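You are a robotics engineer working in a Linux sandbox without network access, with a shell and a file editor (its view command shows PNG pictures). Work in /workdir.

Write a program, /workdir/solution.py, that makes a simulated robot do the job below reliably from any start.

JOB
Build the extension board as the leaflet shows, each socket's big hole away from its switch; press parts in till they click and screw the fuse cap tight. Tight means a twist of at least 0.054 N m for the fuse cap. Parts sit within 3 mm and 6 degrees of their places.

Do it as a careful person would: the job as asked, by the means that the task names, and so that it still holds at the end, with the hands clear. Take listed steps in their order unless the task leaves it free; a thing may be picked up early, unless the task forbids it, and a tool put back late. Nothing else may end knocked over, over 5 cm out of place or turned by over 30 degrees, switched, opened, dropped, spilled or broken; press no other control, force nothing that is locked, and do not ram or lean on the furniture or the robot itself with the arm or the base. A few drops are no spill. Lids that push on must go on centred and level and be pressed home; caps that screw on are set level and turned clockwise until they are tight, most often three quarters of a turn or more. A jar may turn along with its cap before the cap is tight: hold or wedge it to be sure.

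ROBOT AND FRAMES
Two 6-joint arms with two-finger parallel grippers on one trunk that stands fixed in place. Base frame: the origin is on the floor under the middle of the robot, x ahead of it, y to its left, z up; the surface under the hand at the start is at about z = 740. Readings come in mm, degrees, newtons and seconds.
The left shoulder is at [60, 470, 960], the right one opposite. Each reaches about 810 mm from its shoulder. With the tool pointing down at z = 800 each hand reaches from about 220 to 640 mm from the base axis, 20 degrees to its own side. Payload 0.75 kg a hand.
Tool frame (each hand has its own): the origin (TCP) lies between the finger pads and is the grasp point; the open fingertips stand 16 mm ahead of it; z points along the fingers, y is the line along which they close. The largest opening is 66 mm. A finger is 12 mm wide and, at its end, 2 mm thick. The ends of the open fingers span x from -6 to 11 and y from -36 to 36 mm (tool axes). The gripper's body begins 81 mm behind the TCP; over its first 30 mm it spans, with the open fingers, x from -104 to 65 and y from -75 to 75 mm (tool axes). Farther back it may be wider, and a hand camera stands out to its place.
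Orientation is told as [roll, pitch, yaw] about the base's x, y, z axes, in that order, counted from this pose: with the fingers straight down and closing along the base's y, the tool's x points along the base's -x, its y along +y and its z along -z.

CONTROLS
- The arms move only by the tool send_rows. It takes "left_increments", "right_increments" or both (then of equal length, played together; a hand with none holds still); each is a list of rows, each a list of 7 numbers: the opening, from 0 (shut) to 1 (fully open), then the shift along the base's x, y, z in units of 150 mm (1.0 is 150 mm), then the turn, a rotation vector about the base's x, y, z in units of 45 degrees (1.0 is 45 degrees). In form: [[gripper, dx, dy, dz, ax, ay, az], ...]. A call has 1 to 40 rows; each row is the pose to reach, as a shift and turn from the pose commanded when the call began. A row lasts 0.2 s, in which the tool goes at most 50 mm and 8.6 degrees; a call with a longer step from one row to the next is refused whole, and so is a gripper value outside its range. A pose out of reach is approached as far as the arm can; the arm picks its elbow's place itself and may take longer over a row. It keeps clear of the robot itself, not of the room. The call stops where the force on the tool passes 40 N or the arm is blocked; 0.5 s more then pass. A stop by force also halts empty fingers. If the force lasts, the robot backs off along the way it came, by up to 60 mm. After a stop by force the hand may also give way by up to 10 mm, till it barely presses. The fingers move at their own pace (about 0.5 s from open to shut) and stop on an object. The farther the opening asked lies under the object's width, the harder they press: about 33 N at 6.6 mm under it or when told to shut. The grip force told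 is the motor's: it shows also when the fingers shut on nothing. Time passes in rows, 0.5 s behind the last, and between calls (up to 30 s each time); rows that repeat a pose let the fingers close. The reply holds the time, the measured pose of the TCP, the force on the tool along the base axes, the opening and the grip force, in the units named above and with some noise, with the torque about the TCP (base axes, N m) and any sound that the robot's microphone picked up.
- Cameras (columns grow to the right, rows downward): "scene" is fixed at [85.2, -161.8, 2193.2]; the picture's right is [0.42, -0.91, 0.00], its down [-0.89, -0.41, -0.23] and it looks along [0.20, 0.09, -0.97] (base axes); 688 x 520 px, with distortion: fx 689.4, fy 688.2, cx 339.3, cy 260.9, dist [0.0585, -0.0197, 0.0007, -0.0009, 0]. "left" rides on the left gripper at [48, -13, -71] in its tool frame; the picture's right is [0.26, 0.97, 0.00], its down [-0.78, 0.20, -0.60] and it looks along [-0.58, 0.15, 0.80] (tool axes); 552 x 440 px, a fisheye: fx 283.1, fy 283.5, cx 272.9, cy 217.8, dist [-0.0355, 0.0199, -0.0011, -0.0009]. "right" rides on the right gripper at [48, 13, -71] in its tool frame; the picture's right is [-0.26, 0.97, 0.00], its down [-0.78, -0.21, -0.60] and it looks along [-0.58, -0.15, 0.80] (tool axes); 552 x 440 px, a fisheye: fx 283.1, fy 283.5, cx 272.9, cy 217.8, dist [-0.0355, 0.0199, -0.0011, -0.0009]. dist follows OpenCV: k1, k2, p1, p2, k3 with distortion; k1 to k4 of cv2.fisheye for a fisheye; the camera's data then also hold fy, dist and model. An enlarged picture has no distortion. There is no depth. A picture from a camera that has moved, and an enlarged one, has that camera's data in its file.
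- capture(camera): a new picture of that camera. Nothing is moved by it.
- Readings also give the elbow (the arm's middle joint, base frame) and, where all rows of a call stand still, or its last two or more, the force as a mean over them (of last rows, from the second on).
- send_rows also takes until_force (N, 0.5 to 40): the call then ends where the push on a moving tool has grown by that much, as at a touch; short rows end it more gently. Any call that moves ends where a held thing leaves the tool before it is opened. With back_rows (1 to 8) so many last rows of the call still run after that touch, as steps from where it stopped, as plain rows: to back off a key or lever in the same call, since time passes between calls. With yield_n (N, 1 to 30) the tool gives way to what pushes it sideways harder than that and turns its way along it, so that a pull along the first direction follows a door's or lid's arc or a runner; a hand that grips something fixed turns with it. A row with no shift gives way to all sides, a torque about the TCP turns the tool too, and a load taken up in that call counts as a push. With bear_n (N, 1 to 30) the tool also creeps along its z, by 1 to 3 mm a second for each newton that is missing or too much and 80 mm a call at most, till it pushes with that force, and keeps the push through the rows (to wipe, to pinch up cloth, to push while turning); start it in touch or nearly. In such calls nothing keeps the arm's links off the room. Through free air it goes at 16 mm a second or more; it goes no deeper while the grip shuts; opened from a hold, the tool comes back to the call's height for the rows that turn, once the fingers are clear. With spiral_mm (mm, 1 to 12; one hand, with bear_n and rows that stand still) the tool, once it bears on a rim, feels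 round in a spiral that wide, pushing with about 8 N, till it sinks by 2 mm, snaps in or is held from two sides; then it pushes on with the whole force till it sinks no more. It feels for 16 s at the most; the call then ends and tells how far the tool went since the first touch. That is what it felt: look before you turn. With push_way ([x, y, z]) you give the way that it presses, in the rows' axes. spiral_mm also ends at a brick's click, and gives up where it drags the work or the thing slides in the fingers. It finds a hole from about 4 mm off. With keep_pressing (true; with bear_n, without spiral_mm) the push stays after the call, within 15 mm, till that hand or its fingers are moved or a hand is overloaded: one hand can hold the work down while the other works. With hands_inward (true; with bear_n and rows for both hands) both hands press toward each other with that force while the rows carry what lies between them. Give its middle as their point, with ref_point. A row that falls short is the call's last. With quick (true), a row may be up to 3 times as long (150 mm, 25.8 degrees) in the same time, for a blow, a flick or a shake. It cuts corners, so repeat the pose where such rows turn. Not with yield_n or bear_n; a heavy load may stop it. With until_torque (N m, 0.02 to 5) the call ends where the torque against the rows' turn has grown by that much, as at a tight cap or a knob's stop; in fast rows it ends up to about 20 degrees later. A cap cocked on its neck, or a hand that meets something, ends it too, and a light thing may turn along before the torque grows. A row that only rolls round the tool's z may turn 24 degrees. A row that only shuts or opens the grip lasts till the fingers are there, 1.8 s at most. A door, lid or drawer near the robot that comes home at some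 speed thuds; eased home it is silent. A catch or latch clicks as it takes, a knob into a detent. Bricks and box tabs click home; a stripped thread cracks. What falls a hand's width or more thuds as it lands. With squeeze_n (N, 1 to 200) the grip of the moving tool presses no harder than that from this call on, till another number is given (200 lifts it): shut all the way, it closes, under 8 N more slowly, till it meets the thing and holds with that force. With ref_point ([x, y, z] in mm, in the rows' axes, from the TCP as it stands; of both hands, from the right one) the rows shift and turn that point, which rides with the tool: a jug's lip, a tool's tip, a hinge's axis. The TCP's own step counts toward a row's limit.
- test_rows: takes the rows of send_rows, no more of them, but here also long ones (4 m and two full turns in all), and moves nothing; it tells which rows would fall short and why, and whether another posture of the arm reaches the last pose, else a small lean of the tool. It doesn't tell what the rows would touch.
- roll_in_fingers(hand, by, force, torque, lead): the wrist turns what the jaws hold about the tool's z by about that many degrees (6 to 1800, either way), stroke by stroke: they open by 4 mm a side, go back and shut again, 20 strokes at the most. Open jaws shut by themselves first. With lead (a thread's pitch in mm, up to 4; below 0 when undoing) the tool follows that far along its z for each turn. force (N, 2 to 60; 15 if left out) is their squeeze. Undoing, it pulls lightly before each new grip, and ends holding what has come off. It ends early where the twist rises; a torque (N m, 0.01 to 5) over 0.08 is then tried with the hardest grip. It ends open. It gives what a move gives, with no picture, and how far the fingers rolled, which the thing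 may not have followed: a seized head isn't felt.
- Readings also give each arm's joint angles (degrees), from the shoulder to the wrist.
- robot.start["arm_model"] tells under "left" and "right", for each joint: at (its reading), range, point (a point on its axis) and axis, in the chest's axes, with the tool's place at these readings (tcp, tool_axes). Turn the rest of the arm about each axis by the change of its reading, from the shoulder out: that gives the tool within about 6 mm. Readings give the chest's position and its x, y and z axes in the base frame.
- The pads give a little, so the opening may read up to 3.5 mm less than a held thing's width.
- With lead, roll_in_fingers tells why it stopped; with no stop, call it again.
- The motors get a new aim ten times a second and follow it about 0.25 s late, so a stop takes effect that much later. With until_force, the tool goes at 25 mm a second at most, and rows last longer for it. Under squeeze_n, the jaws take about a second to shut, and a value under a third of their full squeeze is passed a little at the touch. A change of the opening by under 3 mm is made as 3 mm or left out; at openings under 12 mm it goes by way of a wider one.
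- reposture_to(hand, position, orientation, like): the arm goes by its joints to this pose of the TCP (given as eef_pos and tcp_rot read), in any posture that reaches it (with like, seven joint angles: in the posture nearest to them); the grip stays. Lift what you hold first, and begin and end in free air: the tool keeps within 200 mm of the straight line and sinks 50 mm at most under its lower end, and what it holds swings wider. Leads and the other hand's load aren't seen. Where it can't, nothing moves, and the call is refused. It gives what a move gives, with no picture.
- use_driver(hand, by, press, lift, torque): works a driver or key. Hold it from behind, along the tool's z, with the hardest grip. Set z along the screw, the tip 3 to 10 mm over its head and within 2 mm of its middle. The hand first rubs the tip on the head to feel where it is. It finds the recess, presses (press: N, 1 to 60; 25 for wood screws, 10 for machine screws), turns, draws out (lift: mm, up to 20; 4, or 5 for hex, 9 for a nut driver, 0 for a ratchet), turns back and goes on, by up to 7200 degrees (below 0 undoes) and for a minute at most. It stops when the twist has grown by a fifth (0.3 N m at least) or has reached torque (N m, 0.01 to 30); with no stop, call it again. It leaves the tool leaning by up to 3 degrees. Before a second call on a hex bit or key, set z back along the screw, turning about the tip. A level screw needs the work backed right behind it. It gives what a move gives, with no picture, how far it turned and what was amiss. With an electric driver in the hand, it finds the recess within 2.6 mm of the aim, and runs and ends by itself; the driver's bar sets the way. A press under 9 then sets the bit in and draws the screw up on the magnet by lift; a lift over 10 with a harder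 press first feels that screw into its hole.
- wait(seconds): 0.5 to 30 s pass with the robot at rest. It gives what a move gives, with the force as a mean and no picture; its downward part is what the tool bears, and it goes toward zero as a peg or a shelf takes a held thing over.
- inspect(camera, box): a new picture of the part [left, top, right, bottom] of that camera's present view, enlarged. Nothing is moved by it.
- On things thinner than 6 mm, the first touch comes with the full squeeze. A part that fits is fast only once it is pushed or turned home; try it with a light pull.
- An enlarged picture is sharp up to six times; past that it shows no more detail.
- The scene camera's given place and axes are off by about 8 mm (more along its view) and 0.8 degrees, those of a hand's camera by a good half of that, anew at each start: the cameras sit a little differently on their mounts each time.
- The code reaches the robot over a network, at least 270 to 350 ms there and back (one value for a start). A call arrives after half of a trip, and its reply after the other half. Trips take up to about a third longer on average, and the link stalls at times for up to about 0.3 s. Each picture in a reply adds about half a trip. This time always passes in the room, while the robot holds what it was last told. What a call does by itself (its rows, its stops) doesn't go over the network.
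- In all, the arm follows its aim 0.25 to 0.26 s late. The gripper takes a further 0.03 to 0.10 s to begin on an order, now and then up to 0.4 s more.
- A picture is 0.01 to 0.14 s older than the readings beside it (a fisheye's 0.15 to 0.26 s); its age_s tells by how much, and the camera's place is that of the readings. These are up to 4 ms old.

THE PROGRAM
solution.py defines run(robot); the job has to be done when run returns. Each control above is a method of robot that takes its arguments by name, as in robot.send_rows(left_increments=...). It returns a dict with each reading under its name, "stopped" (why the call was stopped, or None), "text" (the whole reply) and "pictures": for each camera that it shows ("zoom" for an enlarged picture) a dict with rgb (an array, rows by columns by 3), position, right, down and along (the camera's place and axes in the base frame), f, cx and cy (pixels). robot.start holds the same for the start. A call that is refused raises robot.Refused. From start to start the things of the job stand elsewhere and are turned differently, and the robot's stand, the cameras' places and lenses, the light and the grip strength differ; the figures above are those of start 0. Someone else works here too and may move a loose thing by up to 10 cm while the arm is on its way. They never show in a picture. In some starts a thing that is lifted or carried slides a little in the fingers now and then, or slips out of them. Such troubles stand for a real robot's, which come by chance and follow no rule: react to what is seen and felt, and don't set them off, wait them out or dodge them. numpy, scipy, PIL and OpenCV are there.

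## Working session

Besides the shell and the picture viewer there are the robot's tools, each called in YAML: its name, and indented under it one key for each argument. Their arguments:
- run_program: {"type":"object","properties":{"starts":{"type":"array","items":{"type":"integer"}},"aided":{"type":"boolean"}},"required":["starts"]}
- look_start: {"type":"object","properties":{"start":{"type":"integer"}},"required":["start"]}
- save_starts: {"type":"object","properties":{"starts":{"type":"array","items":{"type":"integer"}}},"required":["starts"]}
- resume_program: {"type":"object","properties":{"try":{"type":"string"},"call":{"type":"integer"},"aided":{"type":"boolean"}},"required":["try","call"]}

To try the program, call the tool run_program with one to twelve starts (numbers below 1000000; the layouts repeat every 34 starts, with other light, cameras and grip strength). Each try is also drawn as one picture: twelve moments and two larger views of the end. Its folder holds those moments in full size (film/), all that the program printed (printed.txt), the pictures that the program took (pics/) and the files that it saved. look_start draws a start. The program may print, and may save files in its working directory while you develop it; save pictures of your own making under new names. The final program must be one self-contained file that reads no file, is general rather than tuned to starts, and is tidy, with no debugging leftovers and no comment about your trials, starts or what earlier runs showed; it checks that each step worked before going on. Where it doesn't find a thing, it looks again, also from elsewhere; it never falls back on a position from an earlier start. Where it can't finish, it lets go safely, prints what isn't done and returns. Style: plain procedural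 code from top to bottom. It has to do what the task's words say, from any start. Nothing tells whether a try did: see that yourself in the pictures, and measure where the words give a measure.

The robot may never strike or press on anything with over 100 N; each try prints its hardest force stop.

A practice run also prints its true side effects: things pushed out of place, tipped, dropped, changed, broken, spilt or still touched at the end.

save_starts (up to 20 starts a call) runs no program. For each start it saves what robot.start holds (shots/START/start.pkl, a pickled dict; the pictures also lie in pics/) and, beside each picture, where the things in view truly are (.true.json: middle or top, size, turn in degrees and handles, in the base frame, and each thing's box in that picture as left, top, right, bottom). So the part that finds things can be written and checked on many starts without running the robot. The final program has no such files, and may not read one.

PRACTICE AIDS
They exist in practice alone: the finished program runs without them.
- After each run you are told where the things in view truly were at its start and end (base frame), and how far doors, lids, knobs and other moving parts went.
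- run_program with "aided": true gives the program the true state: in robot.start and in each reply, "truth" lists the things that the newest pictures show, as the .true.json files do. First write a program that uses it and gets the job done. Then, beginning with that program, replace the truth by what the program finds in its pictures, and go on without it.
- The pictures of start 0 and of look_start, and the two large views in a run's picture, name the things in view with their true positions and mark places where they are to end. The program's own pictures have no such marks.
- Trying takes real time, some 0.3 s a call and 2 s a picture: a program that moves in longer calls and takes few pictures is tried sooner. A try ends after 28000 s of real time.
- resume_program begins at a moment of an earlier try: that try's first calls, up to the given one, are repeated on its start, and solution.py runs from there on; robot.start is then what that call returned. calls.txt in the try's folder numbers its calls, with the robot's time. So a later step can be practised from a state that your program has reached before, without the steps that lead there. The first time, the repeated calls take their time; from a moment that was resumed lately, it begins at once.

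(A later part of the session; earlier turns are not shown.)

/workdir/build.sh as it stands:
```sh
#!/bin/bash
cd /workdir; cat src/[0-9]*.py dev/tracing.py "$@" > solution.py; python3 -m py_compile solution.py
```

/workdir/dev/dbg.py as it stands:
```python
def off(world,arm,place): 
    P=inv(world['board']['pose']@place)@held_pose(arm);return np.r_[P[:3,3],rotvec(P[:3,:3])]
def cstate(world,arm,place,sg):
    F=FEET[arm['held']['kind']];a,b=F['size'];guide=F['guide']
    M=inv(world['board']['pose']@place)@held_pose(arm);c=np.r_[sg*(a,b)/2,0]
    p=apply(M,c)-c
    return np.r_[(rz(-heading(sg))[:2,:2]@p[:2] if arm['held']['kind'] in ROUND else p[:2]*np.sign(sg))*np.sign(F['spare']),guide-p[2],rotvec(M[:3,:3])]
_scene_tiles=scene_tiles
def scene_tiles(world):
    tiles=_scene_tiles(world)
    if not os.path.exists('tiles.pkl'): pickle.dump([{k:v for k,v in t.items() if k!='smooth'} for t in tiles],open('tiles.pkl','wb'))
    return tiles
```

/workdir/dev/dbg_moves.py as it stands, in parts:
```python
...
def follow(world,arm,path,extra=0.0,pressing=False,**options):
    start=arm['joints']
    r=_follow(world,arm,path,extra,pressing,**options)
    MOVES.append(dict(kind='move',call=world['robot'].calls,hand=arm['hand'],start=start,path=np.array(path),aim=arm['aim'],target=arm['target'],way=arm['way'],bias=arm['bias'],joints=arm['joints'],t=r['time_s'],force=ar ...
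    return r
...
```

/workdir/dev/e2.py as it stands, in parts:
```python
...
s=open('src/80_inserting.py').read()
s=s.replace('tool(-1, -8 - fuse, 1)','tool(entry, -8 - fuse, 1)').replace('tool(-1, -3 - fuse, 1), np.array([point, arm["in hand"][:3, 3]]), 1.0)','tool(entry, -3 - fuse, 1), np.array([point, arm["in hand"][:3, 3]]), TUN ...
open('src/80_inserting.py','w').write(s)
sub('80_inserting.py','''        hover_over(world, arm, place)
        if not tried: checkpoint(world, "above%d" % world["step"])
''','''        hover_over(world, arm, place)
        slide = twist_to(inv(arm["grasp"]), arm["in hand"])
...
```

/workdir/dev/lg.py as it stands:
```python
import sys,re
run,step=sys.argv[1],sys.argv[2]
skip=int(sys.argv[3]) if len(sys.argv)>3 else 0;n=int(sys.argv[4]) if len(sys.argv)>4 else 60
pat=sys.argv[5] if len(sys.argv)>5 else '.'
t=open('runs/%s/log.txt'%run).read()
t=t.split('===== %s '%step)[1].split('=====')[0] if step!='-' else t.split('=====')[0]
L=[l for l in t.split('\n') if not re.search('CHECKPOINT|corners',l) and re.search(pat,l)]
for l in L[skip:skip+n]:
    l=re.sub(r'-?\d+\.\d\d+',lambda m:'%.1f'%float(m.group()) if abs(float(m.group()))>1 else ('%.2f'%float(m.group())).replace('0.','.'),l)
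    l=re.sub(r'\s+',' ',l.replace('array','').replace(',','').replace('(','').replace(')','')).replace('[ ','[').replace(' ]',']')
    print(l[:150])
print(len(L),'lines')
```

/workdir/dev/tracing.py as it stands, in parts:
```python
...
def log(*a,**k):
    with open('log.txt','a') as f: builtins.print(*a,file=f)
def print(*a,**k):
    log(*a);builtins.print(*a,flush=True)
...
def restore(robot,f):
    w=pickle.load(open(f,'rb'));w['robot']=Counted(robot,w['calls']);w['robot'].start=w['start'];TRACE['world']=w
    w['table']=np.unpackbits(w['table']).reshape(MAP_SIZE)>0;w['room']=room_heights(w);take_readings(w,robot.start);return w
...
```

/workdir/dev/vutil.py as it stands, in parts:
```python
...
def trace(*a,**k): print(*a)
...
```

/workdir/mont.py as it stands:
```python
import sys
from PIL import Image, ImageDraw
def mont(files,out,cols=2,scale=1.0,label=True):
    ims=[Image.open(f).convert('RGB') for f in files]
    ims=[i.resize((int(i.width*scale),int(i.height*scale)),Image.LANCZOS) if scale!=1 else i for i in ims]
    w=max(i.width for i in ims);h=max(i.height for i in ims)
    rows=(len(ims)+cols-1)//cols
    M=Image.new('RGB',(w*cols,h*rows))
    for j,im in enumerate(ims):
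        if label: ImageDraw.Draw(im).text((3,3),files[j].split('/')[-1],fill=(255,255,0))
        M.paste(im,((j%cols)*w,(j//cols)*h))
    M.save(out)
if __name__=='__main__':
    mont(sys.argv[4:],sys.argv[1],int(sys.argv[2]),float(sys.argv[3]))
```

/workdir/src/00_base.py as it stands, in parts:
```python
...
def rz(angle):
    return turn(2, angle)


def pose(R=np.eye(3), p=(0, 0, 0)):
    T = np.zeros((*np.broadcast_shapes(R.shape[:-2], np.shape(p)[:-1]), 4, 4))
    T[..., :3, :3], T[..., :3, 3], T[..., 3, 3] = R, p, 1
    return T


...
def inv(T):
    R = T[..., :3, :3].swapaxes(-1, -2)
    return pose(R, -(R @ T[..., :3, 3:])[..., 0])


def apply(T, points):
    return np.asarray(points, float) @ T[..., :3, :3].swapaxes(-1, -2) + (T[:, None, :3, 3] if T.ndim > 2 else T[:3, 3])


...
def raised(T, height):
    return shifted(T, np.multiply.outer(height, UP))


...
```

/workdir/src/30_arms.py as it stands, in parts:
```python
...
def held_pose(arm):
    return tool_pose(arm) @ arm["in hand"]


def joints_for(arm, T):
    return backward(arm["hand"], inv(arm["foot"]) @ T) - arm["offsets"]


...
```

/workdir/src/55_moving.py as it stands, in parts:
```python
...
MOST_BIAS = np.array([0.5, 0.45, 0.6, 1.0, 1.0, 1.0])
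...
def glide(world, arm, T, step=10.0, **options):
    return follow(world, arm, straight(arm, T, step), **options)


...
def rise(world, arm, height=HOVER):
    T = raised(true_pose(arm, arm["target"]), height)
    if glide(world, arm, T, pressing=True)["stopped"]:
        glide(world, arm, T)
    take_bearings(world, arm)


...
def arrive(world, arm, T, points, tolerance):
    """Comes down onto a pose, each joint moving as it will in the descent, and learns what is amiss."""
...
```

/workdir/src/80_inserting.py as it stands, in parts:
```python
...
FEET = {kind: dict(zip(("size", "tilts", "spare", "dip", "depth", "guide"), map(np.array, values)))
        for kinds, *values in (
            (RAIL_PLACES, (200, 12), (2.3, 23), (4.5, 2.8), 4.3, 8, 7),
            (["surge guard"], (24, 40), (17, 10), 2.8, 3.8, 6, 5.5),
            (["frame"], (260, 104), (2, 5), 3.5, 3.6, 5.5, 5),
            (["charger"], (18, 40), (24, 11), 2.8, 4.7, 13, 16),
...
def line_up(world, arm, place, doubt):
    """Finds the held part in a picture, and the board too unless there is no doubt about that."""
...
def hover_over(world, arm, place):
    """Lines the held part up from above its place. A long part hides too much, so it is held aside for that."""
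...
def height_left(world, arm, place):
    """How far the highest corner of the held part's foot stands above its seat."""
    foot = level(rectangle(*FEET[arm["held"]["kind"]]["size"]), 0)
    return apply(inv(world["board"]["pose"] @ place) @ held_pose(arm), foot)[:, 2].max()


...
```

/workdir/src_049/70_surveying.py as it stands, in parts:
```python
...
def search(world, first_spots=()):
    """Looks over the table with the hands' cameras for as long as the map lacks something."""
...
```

```bash
cd /workdir && cat > dev/r_peck.py <<'E'
def peck(world,arm,place,depth,n):
    kind=arm['held']['kind'];guide=FEET[kind]['guide']
    seat=world['board']['pose']@place
    T=raised(seat,guide+3)@inv(arm['in hand'])
    q=joints_for(arm,T)
    run_up=joints_for(arm,raised(T,6))-q
    run_up=np.where(run_up<0,-1,1)*np.maximum(np.abs(run_up),0.4)
    follow(world,arm,[q,q,*(q+run_up*np.array([1,1,.75,.5,.3,.15,.05,0])[:,None]),*np.linspace(q,joints_for(arm,raised(T,-3-depth)),6)[1:]])
    P=inv(seat)@held_pose(arm);o=off(world,arm,place)
    trace('peck',n,o.round(1),round(height_left(world,arm,place),1))
    fix=inv(pose(rz(o[5]),(o[0],o[1],0)))
    arm['bias']=np.clip(arm['bias']+GAIN*(joints_for(arm,seat@fix@P@inv(arm['in hand']))-arm['joints']),-MOST_BIAS,MOST_BIAS)
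    return o
GAIN=0.6
def run(robot):
    world=restore(robot,CK)
    arm=[a for a in world['arms'].values() if a['held']][0];place=arm['place'];kind=arm['held']['kind'];guide=FEET[kind]['guide']
    for rep in range(4):
        T=raised(world['board']['pose']@place,guide+8)@inv(arm['in hand'])
        glide(world,arm,T,15)
        line_up(world,arm,place,3)
        T=raised(world['board']['pose']@place,guide+3)@inv(arm['in hand'])
        arrive(world,arm,T,apply(arm['in hand'],[(-100,0,0),(100,0,0)]),1.0);trace('peck above',off(world,arm,place).round(1))
        for n in range(7):
            o=peck(world,arm,place,4,n)
        line_up(world,arm,place,2);trace('seen',off(world,arm,place).round(1),round(height_left(world,arm,place),1))
        rise(world,arm,20)
        hover_over(world,arm,place)
CK='/workdir/runs/054_start7/ck_above4.pkl'
E
./build.sh dev/dbg.py dev/r_peck.py
```

```text
(no output)
```

resume_program:
  try: "054_start7"
  call: 449

```text
start 7: the program ran to its end; ended at 1150 s after 109 calls; force stops 0; side effects: xb frame is still touched; picture: runs/057_start7/film.png
truly, at the start (base frame, mm): board shell middle [435.0, 30.0, 757.0], turned -90.0 degrees; earth rail middle [365.0, 325.0, 748.0], turned -85.0 degrees; neutral rail middle [320.0, 340.0, 748.0], turned -90.0 degrees; live rail middle [259.0, 336.0, 748.0], turned -106.0 degrees; cartridge fuse middle [545.0, -25.0, 760.0], turned -90.0 degrees; surge guard middle [349.0, -269.0, 748.0], turned 135.0 degrees; grid frame middle [562.0, 414.0, 746.0], turned -142.0 degrees; socket module middle [264.0, 183.0, 754.0], turned 180.0 degrees; switch module middle [343.0, -183.0, 751.0], turned -41.0 degrees; socket module middle [331.0, 95.0, 754.0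], turned -133.0 degrees; switch module middle [606.0, -204.0, 751.0], turned 24.0 degrees; socket module middle [250.0, 108.0, 754.0], turned 179.0 degrees; switch module middle [289.0, -306.0, 751.0], turned 83.0 degrees; socket module middle [310.0, -48.0, 754.0], turned -66.0 degrees; switch module middle [238.0, -22.0, 751.0], turned 90.0 degrees; charging module middle [270.0, -188.0, 751.0], turned 132.0 degrees
truly, at the end (base frame, mm): board shell middle [435.0, 39.0, 757.0], turned -90.0 degrees; earth rail middle [462.0, 19.0, 754.0], turned 90.0 degrees; neutral rail middle [435.0, 19.0, 754.0], turned 90.0 degrees; live rail middle [408.0, 18.0, 754.0], turned -90.0 degrees; cartridge fuse middle [545.0, -25.0, 760.0], turned -90.0 degrees; surge guard middle [434.0, 147.0, 754.0], turned -89.0 degrees; grid frame middle [433.0, 39.0, 823.0], turned -90.0 degrees; socket module middle [264.0, 183.0, 754.0], turned 180.0 degrees; switch module middle [343.0, -183.0, 751.0], turned -41.0 degrees; socket module middle [331.0, 95.0, 754.0], turned -133.0 degrees; switch module middle [606.0, -204.0, 751.0], turned 24.0 degrees; socket module middle [250.0, 108.0, 754.0], turned 179.0 degrees; switch module middle [289.0, -306.0, 751.0], turned 83.0 degrees; socket module middle [310.0, -48.0, 754.0], turned -66.0 degrees; switch module middle [238.0, -22.0, 751.0], turned 90.0 degrees; charging module middle [270.0, -188.0, 751.0], turned 132.0 degrees
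```

```bash
cd /workdir && grep -E 'peck|seen|board|ROBOT' runs/057_start7/log.txt | sed -E 's/ +/ /g' | cut -c1-110; sed -i "s#^CK=.*#CK='/workdir/runs/054_start2/ck_above16.pkl'#" dev/r_peck.py; ./build.sh dev/dbg.py dev/r_peck.py
```

```text
[454] board 0.62 [-1. 0.02 -0.96 0.26 -0.11 0.21] #2
[457] peck above [-0.6 -0.5 7.1 -0.2 0.3 0.2] 
[458] peck 0 [-0.3 0.6 2.8 0.2 0.2 -0.2] 3.3 
[459] peck 1 [-0.4 0.8 2.7 0.3 0.1 -0.2] 3.1 
[460] peck 2 [-0.6 -1.6 5.5 -0. 0.4 0.2] 6.4 
[461] peck 3 [-0.5 -1.8 5.1 -0.1 0.2 -0.2] 5.5 
[462] peck 4 [-1.1 -1.4 4.4 -0.3 0.3 -0.1] 5.3 
[463] peck 5 [-1.4 -2.3 4.6 -0.3 0.5 -0.1] 5.9 
[464] peck 6 [-2.5 -2.1 5.6 -0.3 0.6 0.3] 7.2 
[468] board 0.63 [ 0.48 -0.36 0.63 0.19 -0.1 0.14] #4
[468] seen [-1.6 -2.3 4.5 -1. 0.3 0.2] 6.1 
[474] board 0.72 [ 0.94 1.72 0.03 0.06 -0.09 -0.01] #6
[480] board 0.62 [-1.4 -0.36 0.36 0.05 -0.03 -0.03] #8
[484] peck above [-1.5 0. 6.7 -0.2 -0.1 0.1] 
[485] peck 0 [-0.9 0.4 2. 0.1 -0. 0.1] 2.2 
[486] peck 1 [-1.8 -0.1 1.4 -0.2 0.1 0.1] 2.0 
[487] peck 2 [-0.3 -1.6 5.2 -0.1 0.1 -0.1] 5.6 
[488] peck 3 [-2.2 -2. 3.8 -0.4 0.5 0. ] 5.5 
[489] peck 4 [-2.4 -2.2 3.7 -0.6 0.4 -0.2] 5.3 
[490] peck 5 [-2.5 -3.2 3.4 -0.5 0.6 0. ] 5.4 
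[491] peck 6 [-2.7 -0.2 0.7 -0.4 0.4 0. ] 2.2 
[495] board 0.51 [-0.05 1.34 0.49 -0.04 0.08 -0.14] #10
[495] seen [-0.8 -0.1 0.8 -0.1 -0.3 -0. ] 1.4 
[501] board 0.65 [ 0.13 1.6 -0.22 -0.16 -0.09 0.44] #12
[507] board 0.64 [-0.99 -0.44 -0.05 0.1 0.02 -0.19] #14
[512] peck above [ 0. 0.4 9.5 0.1 -0.1 0. ] 
[513] peck 0 [-0.7 0.1 2.1 -0.1 0.1 -0.1] 2.4 
[514] peck 1 [-0.9 0.7 2.5 0. 0. -0.1] 2.6 
[515] peck 2 [-1. 0.4 1.2 -0.1 0.1 0.2] 1.5 
[516] peck 3 [-0.7 -1.6 4.8 -0.2 0.2 0. ] 5.4 
[517] peck 4 [-1.1 -2.1 4.2 -0.4 0.3 -0.1] 5.2 
[518] peck 5 [-1. -3.3 3.7 -0.4 0.4 -0.2] 5.0 
[519] peck 6 [-3.3 0.2 2.8 -0.2 0.6 0.3] 4.4 
[523] board 0.59 [-0.19 0.71 -1.57 -0.16 0.02 -0.01] #16
[523] seen [-2. -0.2 2.7 -0.5 1. 0.3] 5.5 
[529] board 0.63 [1.53 2.73 0.4 0.08 0.06 0.46] #18
[535] board 0.52 [-1.61 0.21 -0.37 -0.26 -0.18 -0.2 ] #20
[540] peck above [-1.1 -2.8 6.6 -0.4 0.3 -0.1] 
[541] peck 0 [-0.1 0.3 3.3 0.2 0. -0.2] 3.6 
[542] peck 1 [ 1.9 -2.7 6.8 -0. 0. -0.2] 6.9 
[543] peck 2 [-0.7 0.1 3. -0. -0. 0.1] 3.1 
[544] peck 3 [-1.2 -0.2 2.8 -0.1 0.4 0.1] 3.7 
[545] peck 4 [-2.5 -1.2 2.6 -0.3 0.7 0.2] 4.4 
[546] peck 5 [-2.8 -1.1 2.4 -0.3 0.5 0. ] 3.7 
[547] peck 6 [-3.6 -1.5 2.3 -0.3 0.9 0. ] 4.7 
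[551] board 0.53 [-1.25 2.66 2. -0.07 0.22 0.21] #22
[551] seen [-0.2 -0.1 0.6 -0.1 0.3 -0.1] 1.3 
[557] board 0.7 [ 0.08 0.32 0.43 -0.06 0.44 0.17] #24
```

resume_program:
  try: "054_start2"
  call: 827

```text
start 2: the program ran to its end; ended at 2001 s after 98 calls; force stops 0; side effects: xb cover is still touched; picture: runs/058_start2/film.png
truly, at the start (base frame, mm): board shell middle [435.0, 130.0, 757.0], turned -90.0 degrees; earth rail middle [456.0, 516.0, 748.0], turned -104.0 degrees; neutral rail middle [371.0, 472.0, 748.0], turned -102.0 degrees; live rail middle [292.0, 434.0, 748.0], turned -77.0 degrees; surge guard middle [268.0, 60.0, 748.0], turned -143.0 degrees; grid frame middle [608.0, 495.0, 746.0], turned -80.0 degrees; socket module middle [330.0, 250.0, 754.0], turned 134.0 degrees; switch module middle [395.0, -213.0, 751.0], turned 169.0 degrees; socket module middle [253.0, 154.0, 754.0], turned -78.0 degrees; switch module middle [345.0, 160.0, 751.0], turned 97.0 degrees; socket module middle [547.0, 249.0, 754.0], turned -90.0 degrees; switch module middle [377.0, -281.0, 751.0], turned -20.0 degrees; socket module middle [303.0, -13.0, 754.0], turned -87.0 degrees; switch module middle [253.0, -221.0, 751.0], turned -104.0 degrees; charging module middle [316.0, -258.0, 751.0], turned 28.0 degrees; pilot lamp middle [248.0, 280.0, 747.0], turned -157.0 degrees
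truly, at the end (base frame, mm): board shell middle [438.0, 126.0, 757.0], turned -91.0 degrees; earth rail middle [465.0, 105.0, 754.0], turned 89.0 degrees; neutral rail middle [438.0, 105.0, 754.0], turned -91.0 degrees; live rail middle [411.0, 106.0, 754.0], turned -91.0 degrees; cartridge fuse middle [570.0, 22.0, 760.0], turned -83.0 degrees; surge guard middle [439.0, 234.0, 754.0], turned -91.0 degrees; grid frame middle [438.0, 126.0, 775.0], turned -91.0 degrees; socket module middle [461.0, 78.0, 778.0], turned -91.0 degrees; switch module middle [409.0, 182.0, 778.0], turned -92.0 degrees; socket module middle [461.0, 26.0, 778.0], turned -91.0 degrees; switch module middle [407.0, 26.0, 778.0], turned 89.0 degrees; socket module middle [463.0, 182.0, 778.0], turned -91.0 degrees; switch module middle [408.0, 130.0, 778.0], turned -91.0 degrees; socket module middle [462.0, 130.0, 778.0], turned -91.0 degrees; switch module middle [407.0, 78.0, 778.0], turned 89.0 degrees; charging module middle [463.0, 232.0, 778.0], turned 88.0 degrees
```

```bash
cd /workdir && grep -E 'peck|seen|board|ROBOT' runs/058_start2/log.txt | sed -E 's/ +/ /g' | cut -c1-110
```

```text
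[832] board 0.73 [-0.05 -0.11 0.58 0.07 -0.14 -0.2 ] #2
[833] peck above [-0.4 0.3 13.3 -0.2 0.2 0. ] 
[834] peck 0 [0.3 0.2 9.1 0.1 0.1 0. ] 9.4 
[835] peck 1 [ 0.3 0.2 9.1 0. -0.1 0.2] 9.4 
[836] peck 2 [-0.1 -0.2 9.1 0.1 0.1 -0.2] 9.4 
[837] peck 3 [ 0.2 -0.2 9. -0.1 -0.2 -0.1] 9.4 
[838] peck 4 [-0.1 0.3 11.8 -0.1 -0. 0.2] 11.9 
[839] peck 5 [-0.1 -0.6 8.9 0. -0. -0.2] 9.0 
[840] peck 6 [-0. -0.7 8.9 -0.1 0.1 -0.2] 9.0 
[844] board 0.87 [-0.81 0.24 -0.01 -0.04 0.02 -0.19] #4
[844] seen [ 0.3 0.6 8.5 0.1 -0.3 0.2] 9.3 
[850] board 0.93 [0.22 0.55 0.62 0.08 0.03 0.11] #6
[856] board 0.77 [-0.66 -0.19 -0.74 -0.04 0.17 -0.15] #8
[857] peck above [-0.8 -0. 13.4 -0.2 -0.1 0.1] 
[858] peck 0 [ 0.5 0.6 9.1 0.2 -0.2 0.1] 9.8 
[859] peck 1 [-0.1 -0.5 8.4 0.1 -0. -0.1] 8.6 
[860] peck 2 [ 0.2 0.3 9. -0. -0.3 0. ] 9.5 
[861] peck 3 [ 0.2 0.2 10.7 -0. -0.2 0. ] 11.0 
[862] peck 4 [-0.1 -0.2 9.1 0.2 -0.1 0.1] 9.5 
[863] peck 5 [ 0. -0. 8.9 -0.1 0. -0.1] 9.1 
[864] peck 6 [-0.1 -0.2 8.9 -0. -0.2 0. ] 9.2 
[868] board 0.87 [-0.32 0.14 0.06 -0.02 -0.21 -0.23] #10
[868] seen [ 0.1 0.4 8.6 -0.2 -0.1 0.2] 9.0 
[874] board 0.95 [ 0.04 0.19 0.52 0.01 -0.03 0.08] #12
[880] board 0.78 [-0.24 0.2 -0.55 0.07 -0.07 -0.14] #14
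[883] peck above [ 0.6 0.1 14.2 0.1 -0.1 -0. ] 
[884] peck 0 [ 0.1 -0.4 8.7 -0. 0.1 0.2] 8.9 
[885] peck 1 [ 0.5 0. 9.1 -0. 0.1 -0. ] 9.3 
[886] peck 2 [ 0.6 0.6 11.1 -0. -0. 0.1] 11.2 
[887] peck 3 [ 0.1 -0.3 9.3 0.2 -0.1 -0.1] 9.7 
[888] peck 4 [ 0.4 0.1 11.3 -0. -0.1 -0. ] 11.6 
[889] peck 5 [-0.1 -0. 9.1 0.1 -0.1 -0. ] 9.4 
[890] peck 6 [-0.4 -0.2 9.1 -0. -0. -0.1] 9.2 
[894] board 0.86 [-0.62 0.05 0.14 -0.07 0.06 -0.12] #16
[894] seen [-0.3 0.3 8.7 0. 0. -0. ] 8.8 
[900] board 0.97 [-0.17 0.64 0.62 -0.05 -0.01 -0.01] #18
[906] board 0.77 [-0.27 -0.19 -0.58 0.09 0.05 -0.1 ] #20
[907] peck above [-0.4 0.2 13.7 -0.3 0.1 0.1] 
[908] peck 0 [-0.2 -0.3 8.6 0. 0. -0.1] 8.7 
[909] peck 1 [ 0.6 0.8 11. -0. -0.1 0.1] 11.1 
[910] peck 2 [-0.1 -0.5 8.4 -0.1 -0.1 0.1] 8.7 
[911] peck 3 [-0.3 0.2 8.5 0. -0.2 0. ] 8.9 
[912] peck 4 [-0.3 -0.7 8.3 -0.2 0.1 0. ] 8.7 
[913] peck 5 [ 0.9 0.3 11.8 0.2 -0.2 0. ] 12.3 
[914] peck 6 [ 0. 0.2 8.9 0.2 -0.3 0. ] 9.6 
[918] board 0.85 [-0.13 0.14 0.02 -0.05 -0.1 -0.13] #22
[918] seen [0.1 0.5 8.6 0.1 0.3 0.1] 9.3 
[924] board 0.95 [-0.07 0.52 0.74 -0.01 -0.08 -0.08] #24
```

```bash
cd /workdir && sed -i "s#^CK=.*#CK='/workdir/runs/054_start7/ck_above4.pkl'#; s/trace('peck',n,o.round(1),round(height_left(world,arm,place),1))/trace('peck',n,o.round(1),round(height_left(world,arm,place),1),'bias',arm['bias'],'err',arm['joints']-arm['target'])/; s/range(4):/range(2):/" dev/r_peck.py; sed -i "s/trace('peck above',off(world,arm,place).round(1))/trace('peck above',off(world,arm,place).round(1),arm['joints'],joints_for(arm,raised(T,6))-joints_for(arm,T))/" dev/r_peck.py; ./build.sh dev/dbg.py dev/r_peck.py
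```

```text
(no output)
```

resume_program:
  try: "054_start7"
  call: 449

```text
start 7: the program ran to its end; ended at 1023 s after 52 calls; force stops 0; side effects: xb frame is still touched; picture: runs/059_start7/film.png
truly, at the start (base frame, mm): board shell middle [435.0, 30.0, 757.0], turned -90.0 degrees; earth rail middle [365.0, 325.0, 748.0], turned -85.0 degrees; neutral rail middle [320.0, 340.0, 748.0], turned -90.0 degrees; live rail middle [259.0, 336.0, 748.0], turned -106.0 degrees; cartridge fuse middle [545.0, -25.0, 760.0], turned -90.0 degrees; surge guard middle [349.0, -269.0, 748.0], turned 135.0 degrees; grid frame middle [562.0, 414.0, 746.0], turned -142.0 degrees; socket module middle [264.0, 183.0, 754.0], turned 180.0 degrees; switch module middle [343.0, -183.0, 751.0], turned -41.0 degrees; socket module middle [331.0, 95.0, 754.0], turned -133.0 degrees; switch module middle [606.0, -204.0, 751.0], turned 24.0 degrees; socket module middle [250.0, 108.0, 754.0], turned 179.0 degrees; switch module middle [289.0, -306.0, 751.0], turned 83.0 degrees; socket module middle [310.0, -48.0, 754.0], turned -66.0 degrees; switch module middle [238.0, -22.0, 751.0], turned 90.0 degrees; charging module middle [270.0, -188.0, 751.0], turned 132.0 degrees
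truly, at the end (base frame, mm): board shell middle [437.0, 31.0, 757.0], turned -90.0 degrees; earth rail middle [464.0, 10.0, 754.0], turned 90.0 degrees; neutral rail middle [437.0, 10.0, 754.0], turned 90.0 degrees; live rail middle [410.0, 10.0, 754.0], turned -90.0 degrees; surge guard middle [437.0, 139.0, 754.0], turned -89.0 degrees; grid frame middle [436.0, 32.0, 824.0], turned -90.0 degrees; socket module middle [264.0, 183.0, 754.0], turned 180.0 degrees; switch module middle [343.0, -183.0, 751.0], turned -41.0 degrees; socket module middle [331.0, 95.0, 754.0], turned -133.0 degrees; switch module middle [606.0, -204.0, 751.0], turned 24.0 degrees; socket module middle [250.0, 108.0, 754.0], turned 179.0 degrees; switch module middle [289.0, -306.0, 751.0], turned 83.0 degrees; socket module middle [310.0, -48.0, 754.0], turned -66.0 degrees; switch module middle [238.0, -22.0, 751.0], turned 90.0 degrees; charging module middle [270.0, -188.0, 751.0], turned 132.0 degrees; pilot lamp middle [471.0, 211.0, 747.0], turned 25.0 degrees
```

```bash
cd /workdir && grep -E 'peck|seen|ROBOT' runs/059_start7/log.txt | sed -E 's/ +/ /g' | cut -c1-170
```

```text
[458] peck above [-1.3 -0.2 7.8 -0. 0.1 0.1] [ -49.89 57.7 47.27 2.12 76.95 -139.4 ] [-0. -0.47 -0.24 -0. 0.72 0. ] 
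[459] peck 0 [ 0. 0.8 2.9 0.3 -0.1 -0.1] 3.4 bias [ 0.03 0.11 -0.6 -0.01 0.37 -0.08] err [-0. -0.31 0.26 0.17 -0.23 0.03] 
[460] peck 1 [-0.8 0.3 2.6 0.1 -0.3 0.1] 3.4 bias [-0.01 0.01 -0.4 -0.01 0.27 -0.16] err [ 0.12 -0.61 0.9 -0.12 -0.59 0. ] 
[461] peck 2 [-0.9 0. 2.7 0.2 -0. 0.2] 2.9 bias [-0.05 0.09 -0.55 -0.01 0.35 -0.11] err [ 0. -0.51 0.67 0.15 -0.29 -0.27] 
[462] peck 3 [-1.2 0.4 2.3 0.3 0.1 0.1] 2.8 bias [-0.09 0.21 -0.6 -0.01 0.47 -0.01] err [-0.01 -0.44 0.61 0.3 -0.29 -0.21] 
[463] peck 4 [-0.8 -2.7 5.6 -0.4 0.5 -0.1] 7.1 bias [-0.15 0.33 -0.6 -0.01 0.58 0.01] err [-0.16 -0.39 -0.15 0.01 1.17 -0.08] 
[464] peck 5 [-1.1 -3.3 3.7 -0.5 0.4 -0.3] 5.0 bias [-0.06 0.45 -0.6 -0.01 1. 0.05] err [-0.13 -0.44 0.33 -0.12 0.73 0.17] 
[465] peck 6 [-1.1 -1.1 4.6 -0.3 0.6 -0.1] 6.2 bias [ 0.04 0.45 -0.6 -0.01 1. -0.01] err [-0.08 -0.02 -0.68 0.16 1.34 -0.02] 
[469] seen [ 0.1 -1.6 3.4 -1.3 -0.1 -0.2] 4.9 
[483] peck above [-0.8 0.2 5.7 -0.1 -0.1 0.3] [ -50.19 57.41 48.17 3.14 76.18 -140.45] [-0. -0.48 -0.24 -0. 0.72 0.02] 
[484] peck 0 [-0.2 0.8 1.8 0.1 -0.2 -0.1] 2.3 bias [ 0.09 0.19 -0.6 -0.09 0.13 -0.13] err [ 0.09 -0.17 0.18 -0.05 -0.2 0.2 ] 
[485] peck 1 [-1.4 0.6 1.8 0.1 -0.1 0.2] 2.0 bias [ 0.04 0.12 -0.46 -0.09 0.07 -0.23] err [ 0.12 -0.39 0.61 0.01 -0.32 -0.1 ] 
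[486] peck 2 [-0.5 0.8 1.1 -0. 0. 0.3] 1.2 bias [-0.03 0.24 -0.6 -0.09 0.18 -0.18] err [ 0.09 0.09 -0.2 -0.01 0.15 -0.2 ] 
[487] peck 3 [-0.4 0.4 1. 0.3 0.1 0.3] 1.5 bias [-0.09 0.21 -0.54 -0.09 0.15 -0.05] err [-0.05 -0.09 0.19 0.29 -0.16 -0.43] 
[488] peck 4 [ 0.3 -1.1 4.4 -0.2 0.1 -0. ] 4.8 bias [-0.12 0.22 -0.55 -0.09 0.15 0.09] err [-0.07 -0.15 -0.37 -0.11 0.76 -0.02] 
[489] peck 5 [-0.3 0.8 1.9 0.2 -0.1 0.1] 2.3 bias [-0.06 0.3 -0.6 -0.09 0.24 0.15] err [ 0.04 -0.18 0.17 0.09 -0.16 -0.09] 
[490] peck 6 [-0.4 -2.1 4.2 -0.2 0.1 -0.3] 4.6 bias [-0.1 0.24 -0.49 -0.09 0.18 0.16] err [-0.1 -0.53 0.41 -0.09 0.34 0.23] 
[494] seen [-0.3 -2.3 4. -0.9 -0. -0.4] 4.9 
```

```bash
cd /workdir && python3 mont.py /tmp/m.png 3 0.5 runs/054_start6/o197.jpg runs/054_start6/o198.jpg runs/054_start6/o200.jpg runs/054_start6/o201.jpg runs/054_start6/o202.jpg runs/054_start6/o203.jpg; grep -n "slipped\|left the tool" runs/05[0-4]*/log.txt runs/04*/log.txt | cut -c1-150
```

```text
runs/051_start16/log.txt:302:[466] ROBOT send_rows stopped in row 6 (left hand): the held thing left the tool; the commanded pose is now the measured 
runs/051_start16/log.txt:303:Setback: the socket has slipped out of the fingers.
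runs/051_start7/log.txt:795:[1260] ROBOT send_rows stopped in row 8 (right hand): the held thing left the tool; the commanded pose is now the measured
runs/051_start7/log.txt:796:Setback: the cover has slipped out of the fingers.
runs/054_start28/log.txt:139:[228] ROBOT send_rows stopped in row 4 (right hand): the held thing left the tool; the commanded pose is now the measured
runs/054_start6/log.txt:584:[833] ROBOT send_rows stopped in row 8 (right hand): the held thing left the tool; the commanded pose is now the measured 
runs/054_start6/log.txt:585:Setback: the cover has slipped out of the fingers.
runs/054_start6/log.txt:593:[859] ROBOT send_rows stopped in row 9 (right hand): the held thing left the tool; the commanded pose is now the measured 
runs/054_start6/log.txt:594:Setback: the cover has slipped out of the fingers.
runs/054_start7/log.txt:315:[573] ROBOT send_rows stopped in row 8 (left hand): the held thing left the tool; the commanded pose is now the measured o
runs/054_start7/log.txt:316:Setback: the frame has slipped out of the fingers.
runs/048_start9/log.txt:145:[211] ROBOT send_rows stopped in row 5 (right hand): the held thing left the tool; the commanded pose is now the measured 
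runs/048_start9/log.txt:146:Setback: the right arm was stopped: stopped in row 5 (right hand): the held thing left the tool; the commanded pose is now
```

View /tmp/m.png

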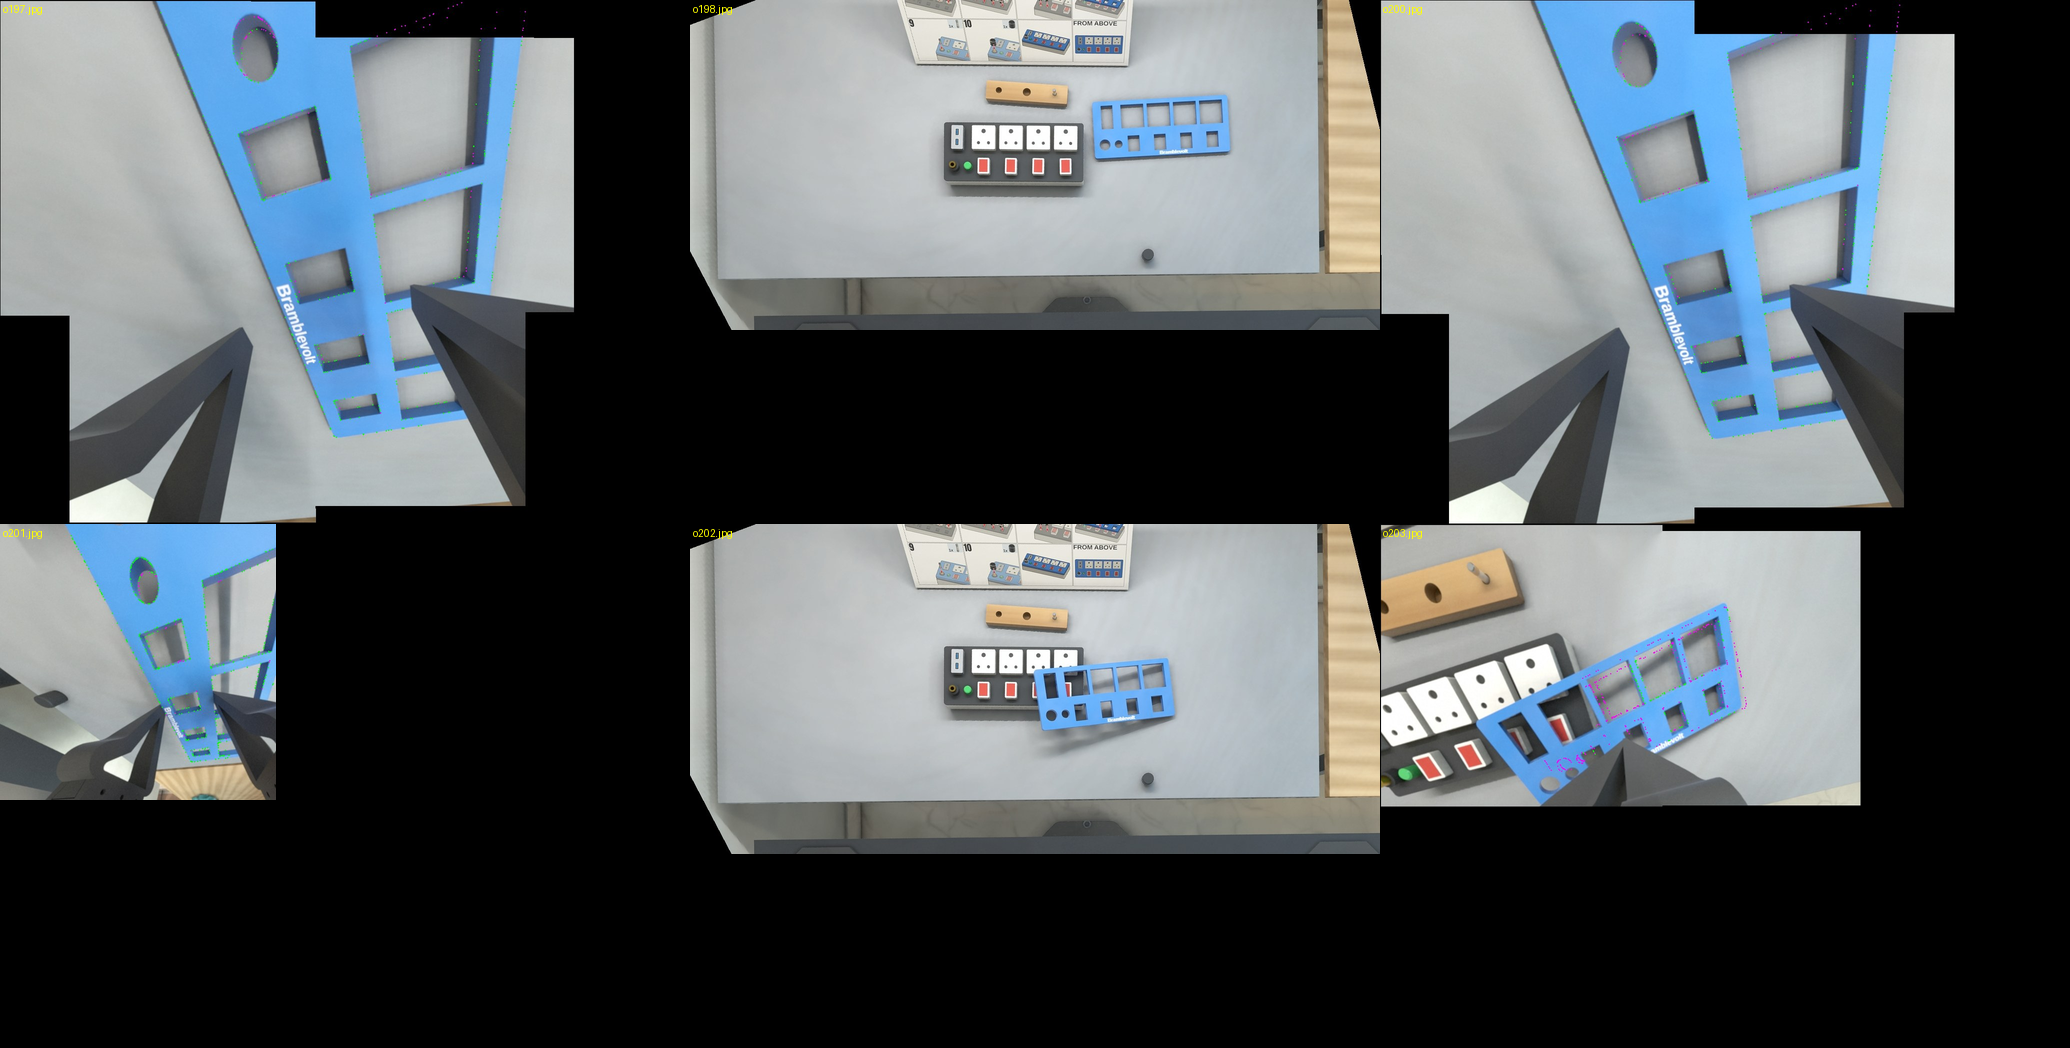

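```bash
cd /workdir && python3 - <<'E'
import re,glob,numpy as np
for f in sorted(glob.glob('runs/054_*/log.txt')+glob.glob('runs/051_*/log.txt')):
    out=[];prev=None;n=0
    for l in open(f):
        if ' shut ' in l: prev=np.zeros(6);n+=1
        m=re.search(r'\[(\d+)\] in hand ([a-z ]+) \[([^\]]*)\] \[([^\]]*)\]',l)
        if m and prev is not None:
            v=np.array(m.group(4).split(),float)
            if abs(v[2]-prev[2])>2.2 and m.group(2)!='cap': out.append('%s@%s z%.1f'%(m.group(2),m.group(1),v[2]-prev[2]))
            prev=v
        if 'left the tool' in l: out.append('LOST@'+l[1:l.index(']')])
    print(f[5:-8],n,out)
E
python3 dev/lg.py 054_start7 4 128 12 | cut -c1-150; python3 dev/lg.py 054_start28 3 0 40 | cut -c1-150 | tail -12
```

```text
051_start16 18 ['charger@352 z-3.8', 'charger@356 z3.5', 'socket@449 z4.5', 'LOST@466', 'socket@542 z-4.5', 'socket@577 z-5.1', 'socket@579 z16.7', 'socket@592 z-11.7', 'socket@595 z5.7', 'socket@682 z-3.1', 'socket@685 z2.6', 'socket@699 z3.1', 'socket@701 z-3.1', 'socket@710 z-3.7', 'socket@794 z-4.2', 'socket@796 z-8.1', 'socket@889 z-8.5', 'socket@894 z3.6', 'socket@904 z-5.5', 'socket@975 z2.7', 'socket@987 z-10.9', 'socket@990 z11.1', 'socket@1080 z-9.8', 'socket@1082 z15.0', 'socket@1094 z-11.1', 'socket@1096 z12.4', 'socket@1105 z-5.0', 'socket@1110 z-4.4', 'socket@1119 z2.8']
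051_start20 27 ['switch@710 z-3.6']
051_start3 37 ['switch@129 z-11.2', 'switch@131 z8.9']
051_start7 31 ['surge guard@434 z2.7', 'holder@868 z4.2', 'cover@1027 z3.9', 'cover@1088 z3.4', 'cover@1259 z3.2', 'LOST@1260']
054_start13 33 []
054_start16 8 []
054_start2 31 ['frame@273 z3.8', 'socket@363 z3.0', 'switch@550 z3.2', 'switch@555 z3.7', 'switch@640 z2.5']
054_start23 0 []
054_start26 30 []
054_start28 29 ['LOST@228']
054_start6 27 ['LOST@833', 'LOST@859']
054_start7 8 ['LOST@573']
[583] board anew .41 [-2.5 2.2 -.75 0.3 .54 .12] 
Setback: no frame is to be found.
[633] board anew .39 [-2.4 2.3 -.73 .38 .46 .16] 
Setback: no frame is to be found.
[677] board anew .39 [-2.5 2.2 -.61 .29 .27 .17] 
Setback: no frame is to be found.
[721] board anew .40 [-2.6 2.3 -.59 0.2 .26 .21] 
Setback: no frame is to be found.
[765] board anew .44 [-2.6 2.1 -.87 0.2 .92 .14] 
Setback: no frame is to be found.
Not done: frame charger socket socket socket socket switch switch switch switch holder lamp cover fuse cap.
139 lines
[218] stage [1.1 1.8 3.8 -.13 0.4 .39] [-8.8 -7.2 5.1] 
[219] stage [1.3 1.7 3.7 -.13 0.4 .19] [-7.6 -9.2 5.] 
[222] in hand surge guard [.85 .78 .78] [-.39 .03 -.19 -0.1 -.89 .09] #59
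[222] board .72 [1.3 -1.6 .08 -.22 .15 .35] #60
[222] in? 1.6 [.32 -.13 1.5 -.18 .17 -.16] 
[222] TRIES surge guard 1 
[224] press 12 [.62 .38 .83 0.2 0. -0.1] [0.1 0.6 17.6] 
[225] ROBOT send_rows heard: snap
[225] press 20 [.34 -.05 -.27 .39 0.2 -.21] [-2.9 -4.2 22.4] 
[228] ROBOT send_rows stopped in row 4 right hand: the held thing left the tool; the commanded pose is now the measured one
[230] 
25 lines
```

```bash
cd /workdir && python3 dev/lg.py 054_start7 4 116 13 | cut -c1-150; python3 dev/lg.py 054_start2 - 0 60 'in hand (socket|switch)|shut|slid|put down' | cut -c1-120 | sed -n '4,14p;36,52p'; python3 dev/lg.py 051_start7 16 0 300 'in hand|shut|left the|in\?' | tail -8 | cut -c1-150
```

```text
Setback: the frame doesn't go in.
[544] in hand frame [0.8 .84 .79] [-.59 -.18 -.26 1.5 -1.4 -0.2] #97
[546] put down [-1.3 3.1 .74 .17 -.14 .21] [-8. 3.4 10.] 
[561] look frame .79 [-.89 3.1 .85 .08 -0.1 .16] #98
[561] plan frame left True 1.0 20.5 30 [547.0 259.0 740.9] [430.6 16.6 769.4] tilts [0 0] 
[566] look frame .78 [-.11 -.52 -.34 .02 .23 .09] #99
[569] at grasp [.43 .41 .73 -.04 -.15 -.31] [1.7 0.2 2.9] 
[570] shut 20.0 20.5 [.33 .51 .23 -.04 -.15 -.21] [-4.5 1.5 4.7] 
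[572] in hand frame [0.7 .93 .89] [.33 .66 -.31 -.35 -.48 -.25] #100
[572] aside [0 80 10] 2.5 
[573] ROBOT send_rows stopped in row 8 left hand: the held thing left the tool; the commanded pose is now the measured one
Setback: the frame has slipped out of the fingers.
[583] board anew .41 [-2.5 2.2 -.75 0.3 .54 .12] 
139 lines
[1231] shut 56.0 56.8 [-1.2 .04 -0.7 -.22 -.01 .46] [-3.1 -1.6 6.5] 
[1233] in hand cover [.29 .96 .91] [-1.2 .78 -.24 -.38 -.06 .37] #254
[1238] in hand cover [.93 .89 .82] [-1.2 .78 -.24 -.38 -.06 .37] #255
[1253] in hand cover [.86 .88 .83] [-1.2 .64 -.44 -.59 -.28 .41] #257
[1253] in? 27.5 [-11.7 -4.3 22.5 -3.1 1.2 .12] 
[1259] in hand cover [.27 .91 .88] [-1.7 .57 2.7 .28 -.01 .57] #258
[1260] ROBOT send_rows stopped in row 8 right hand: the held thing left the tool; the commanded pose is now the measured one
37 lines
```

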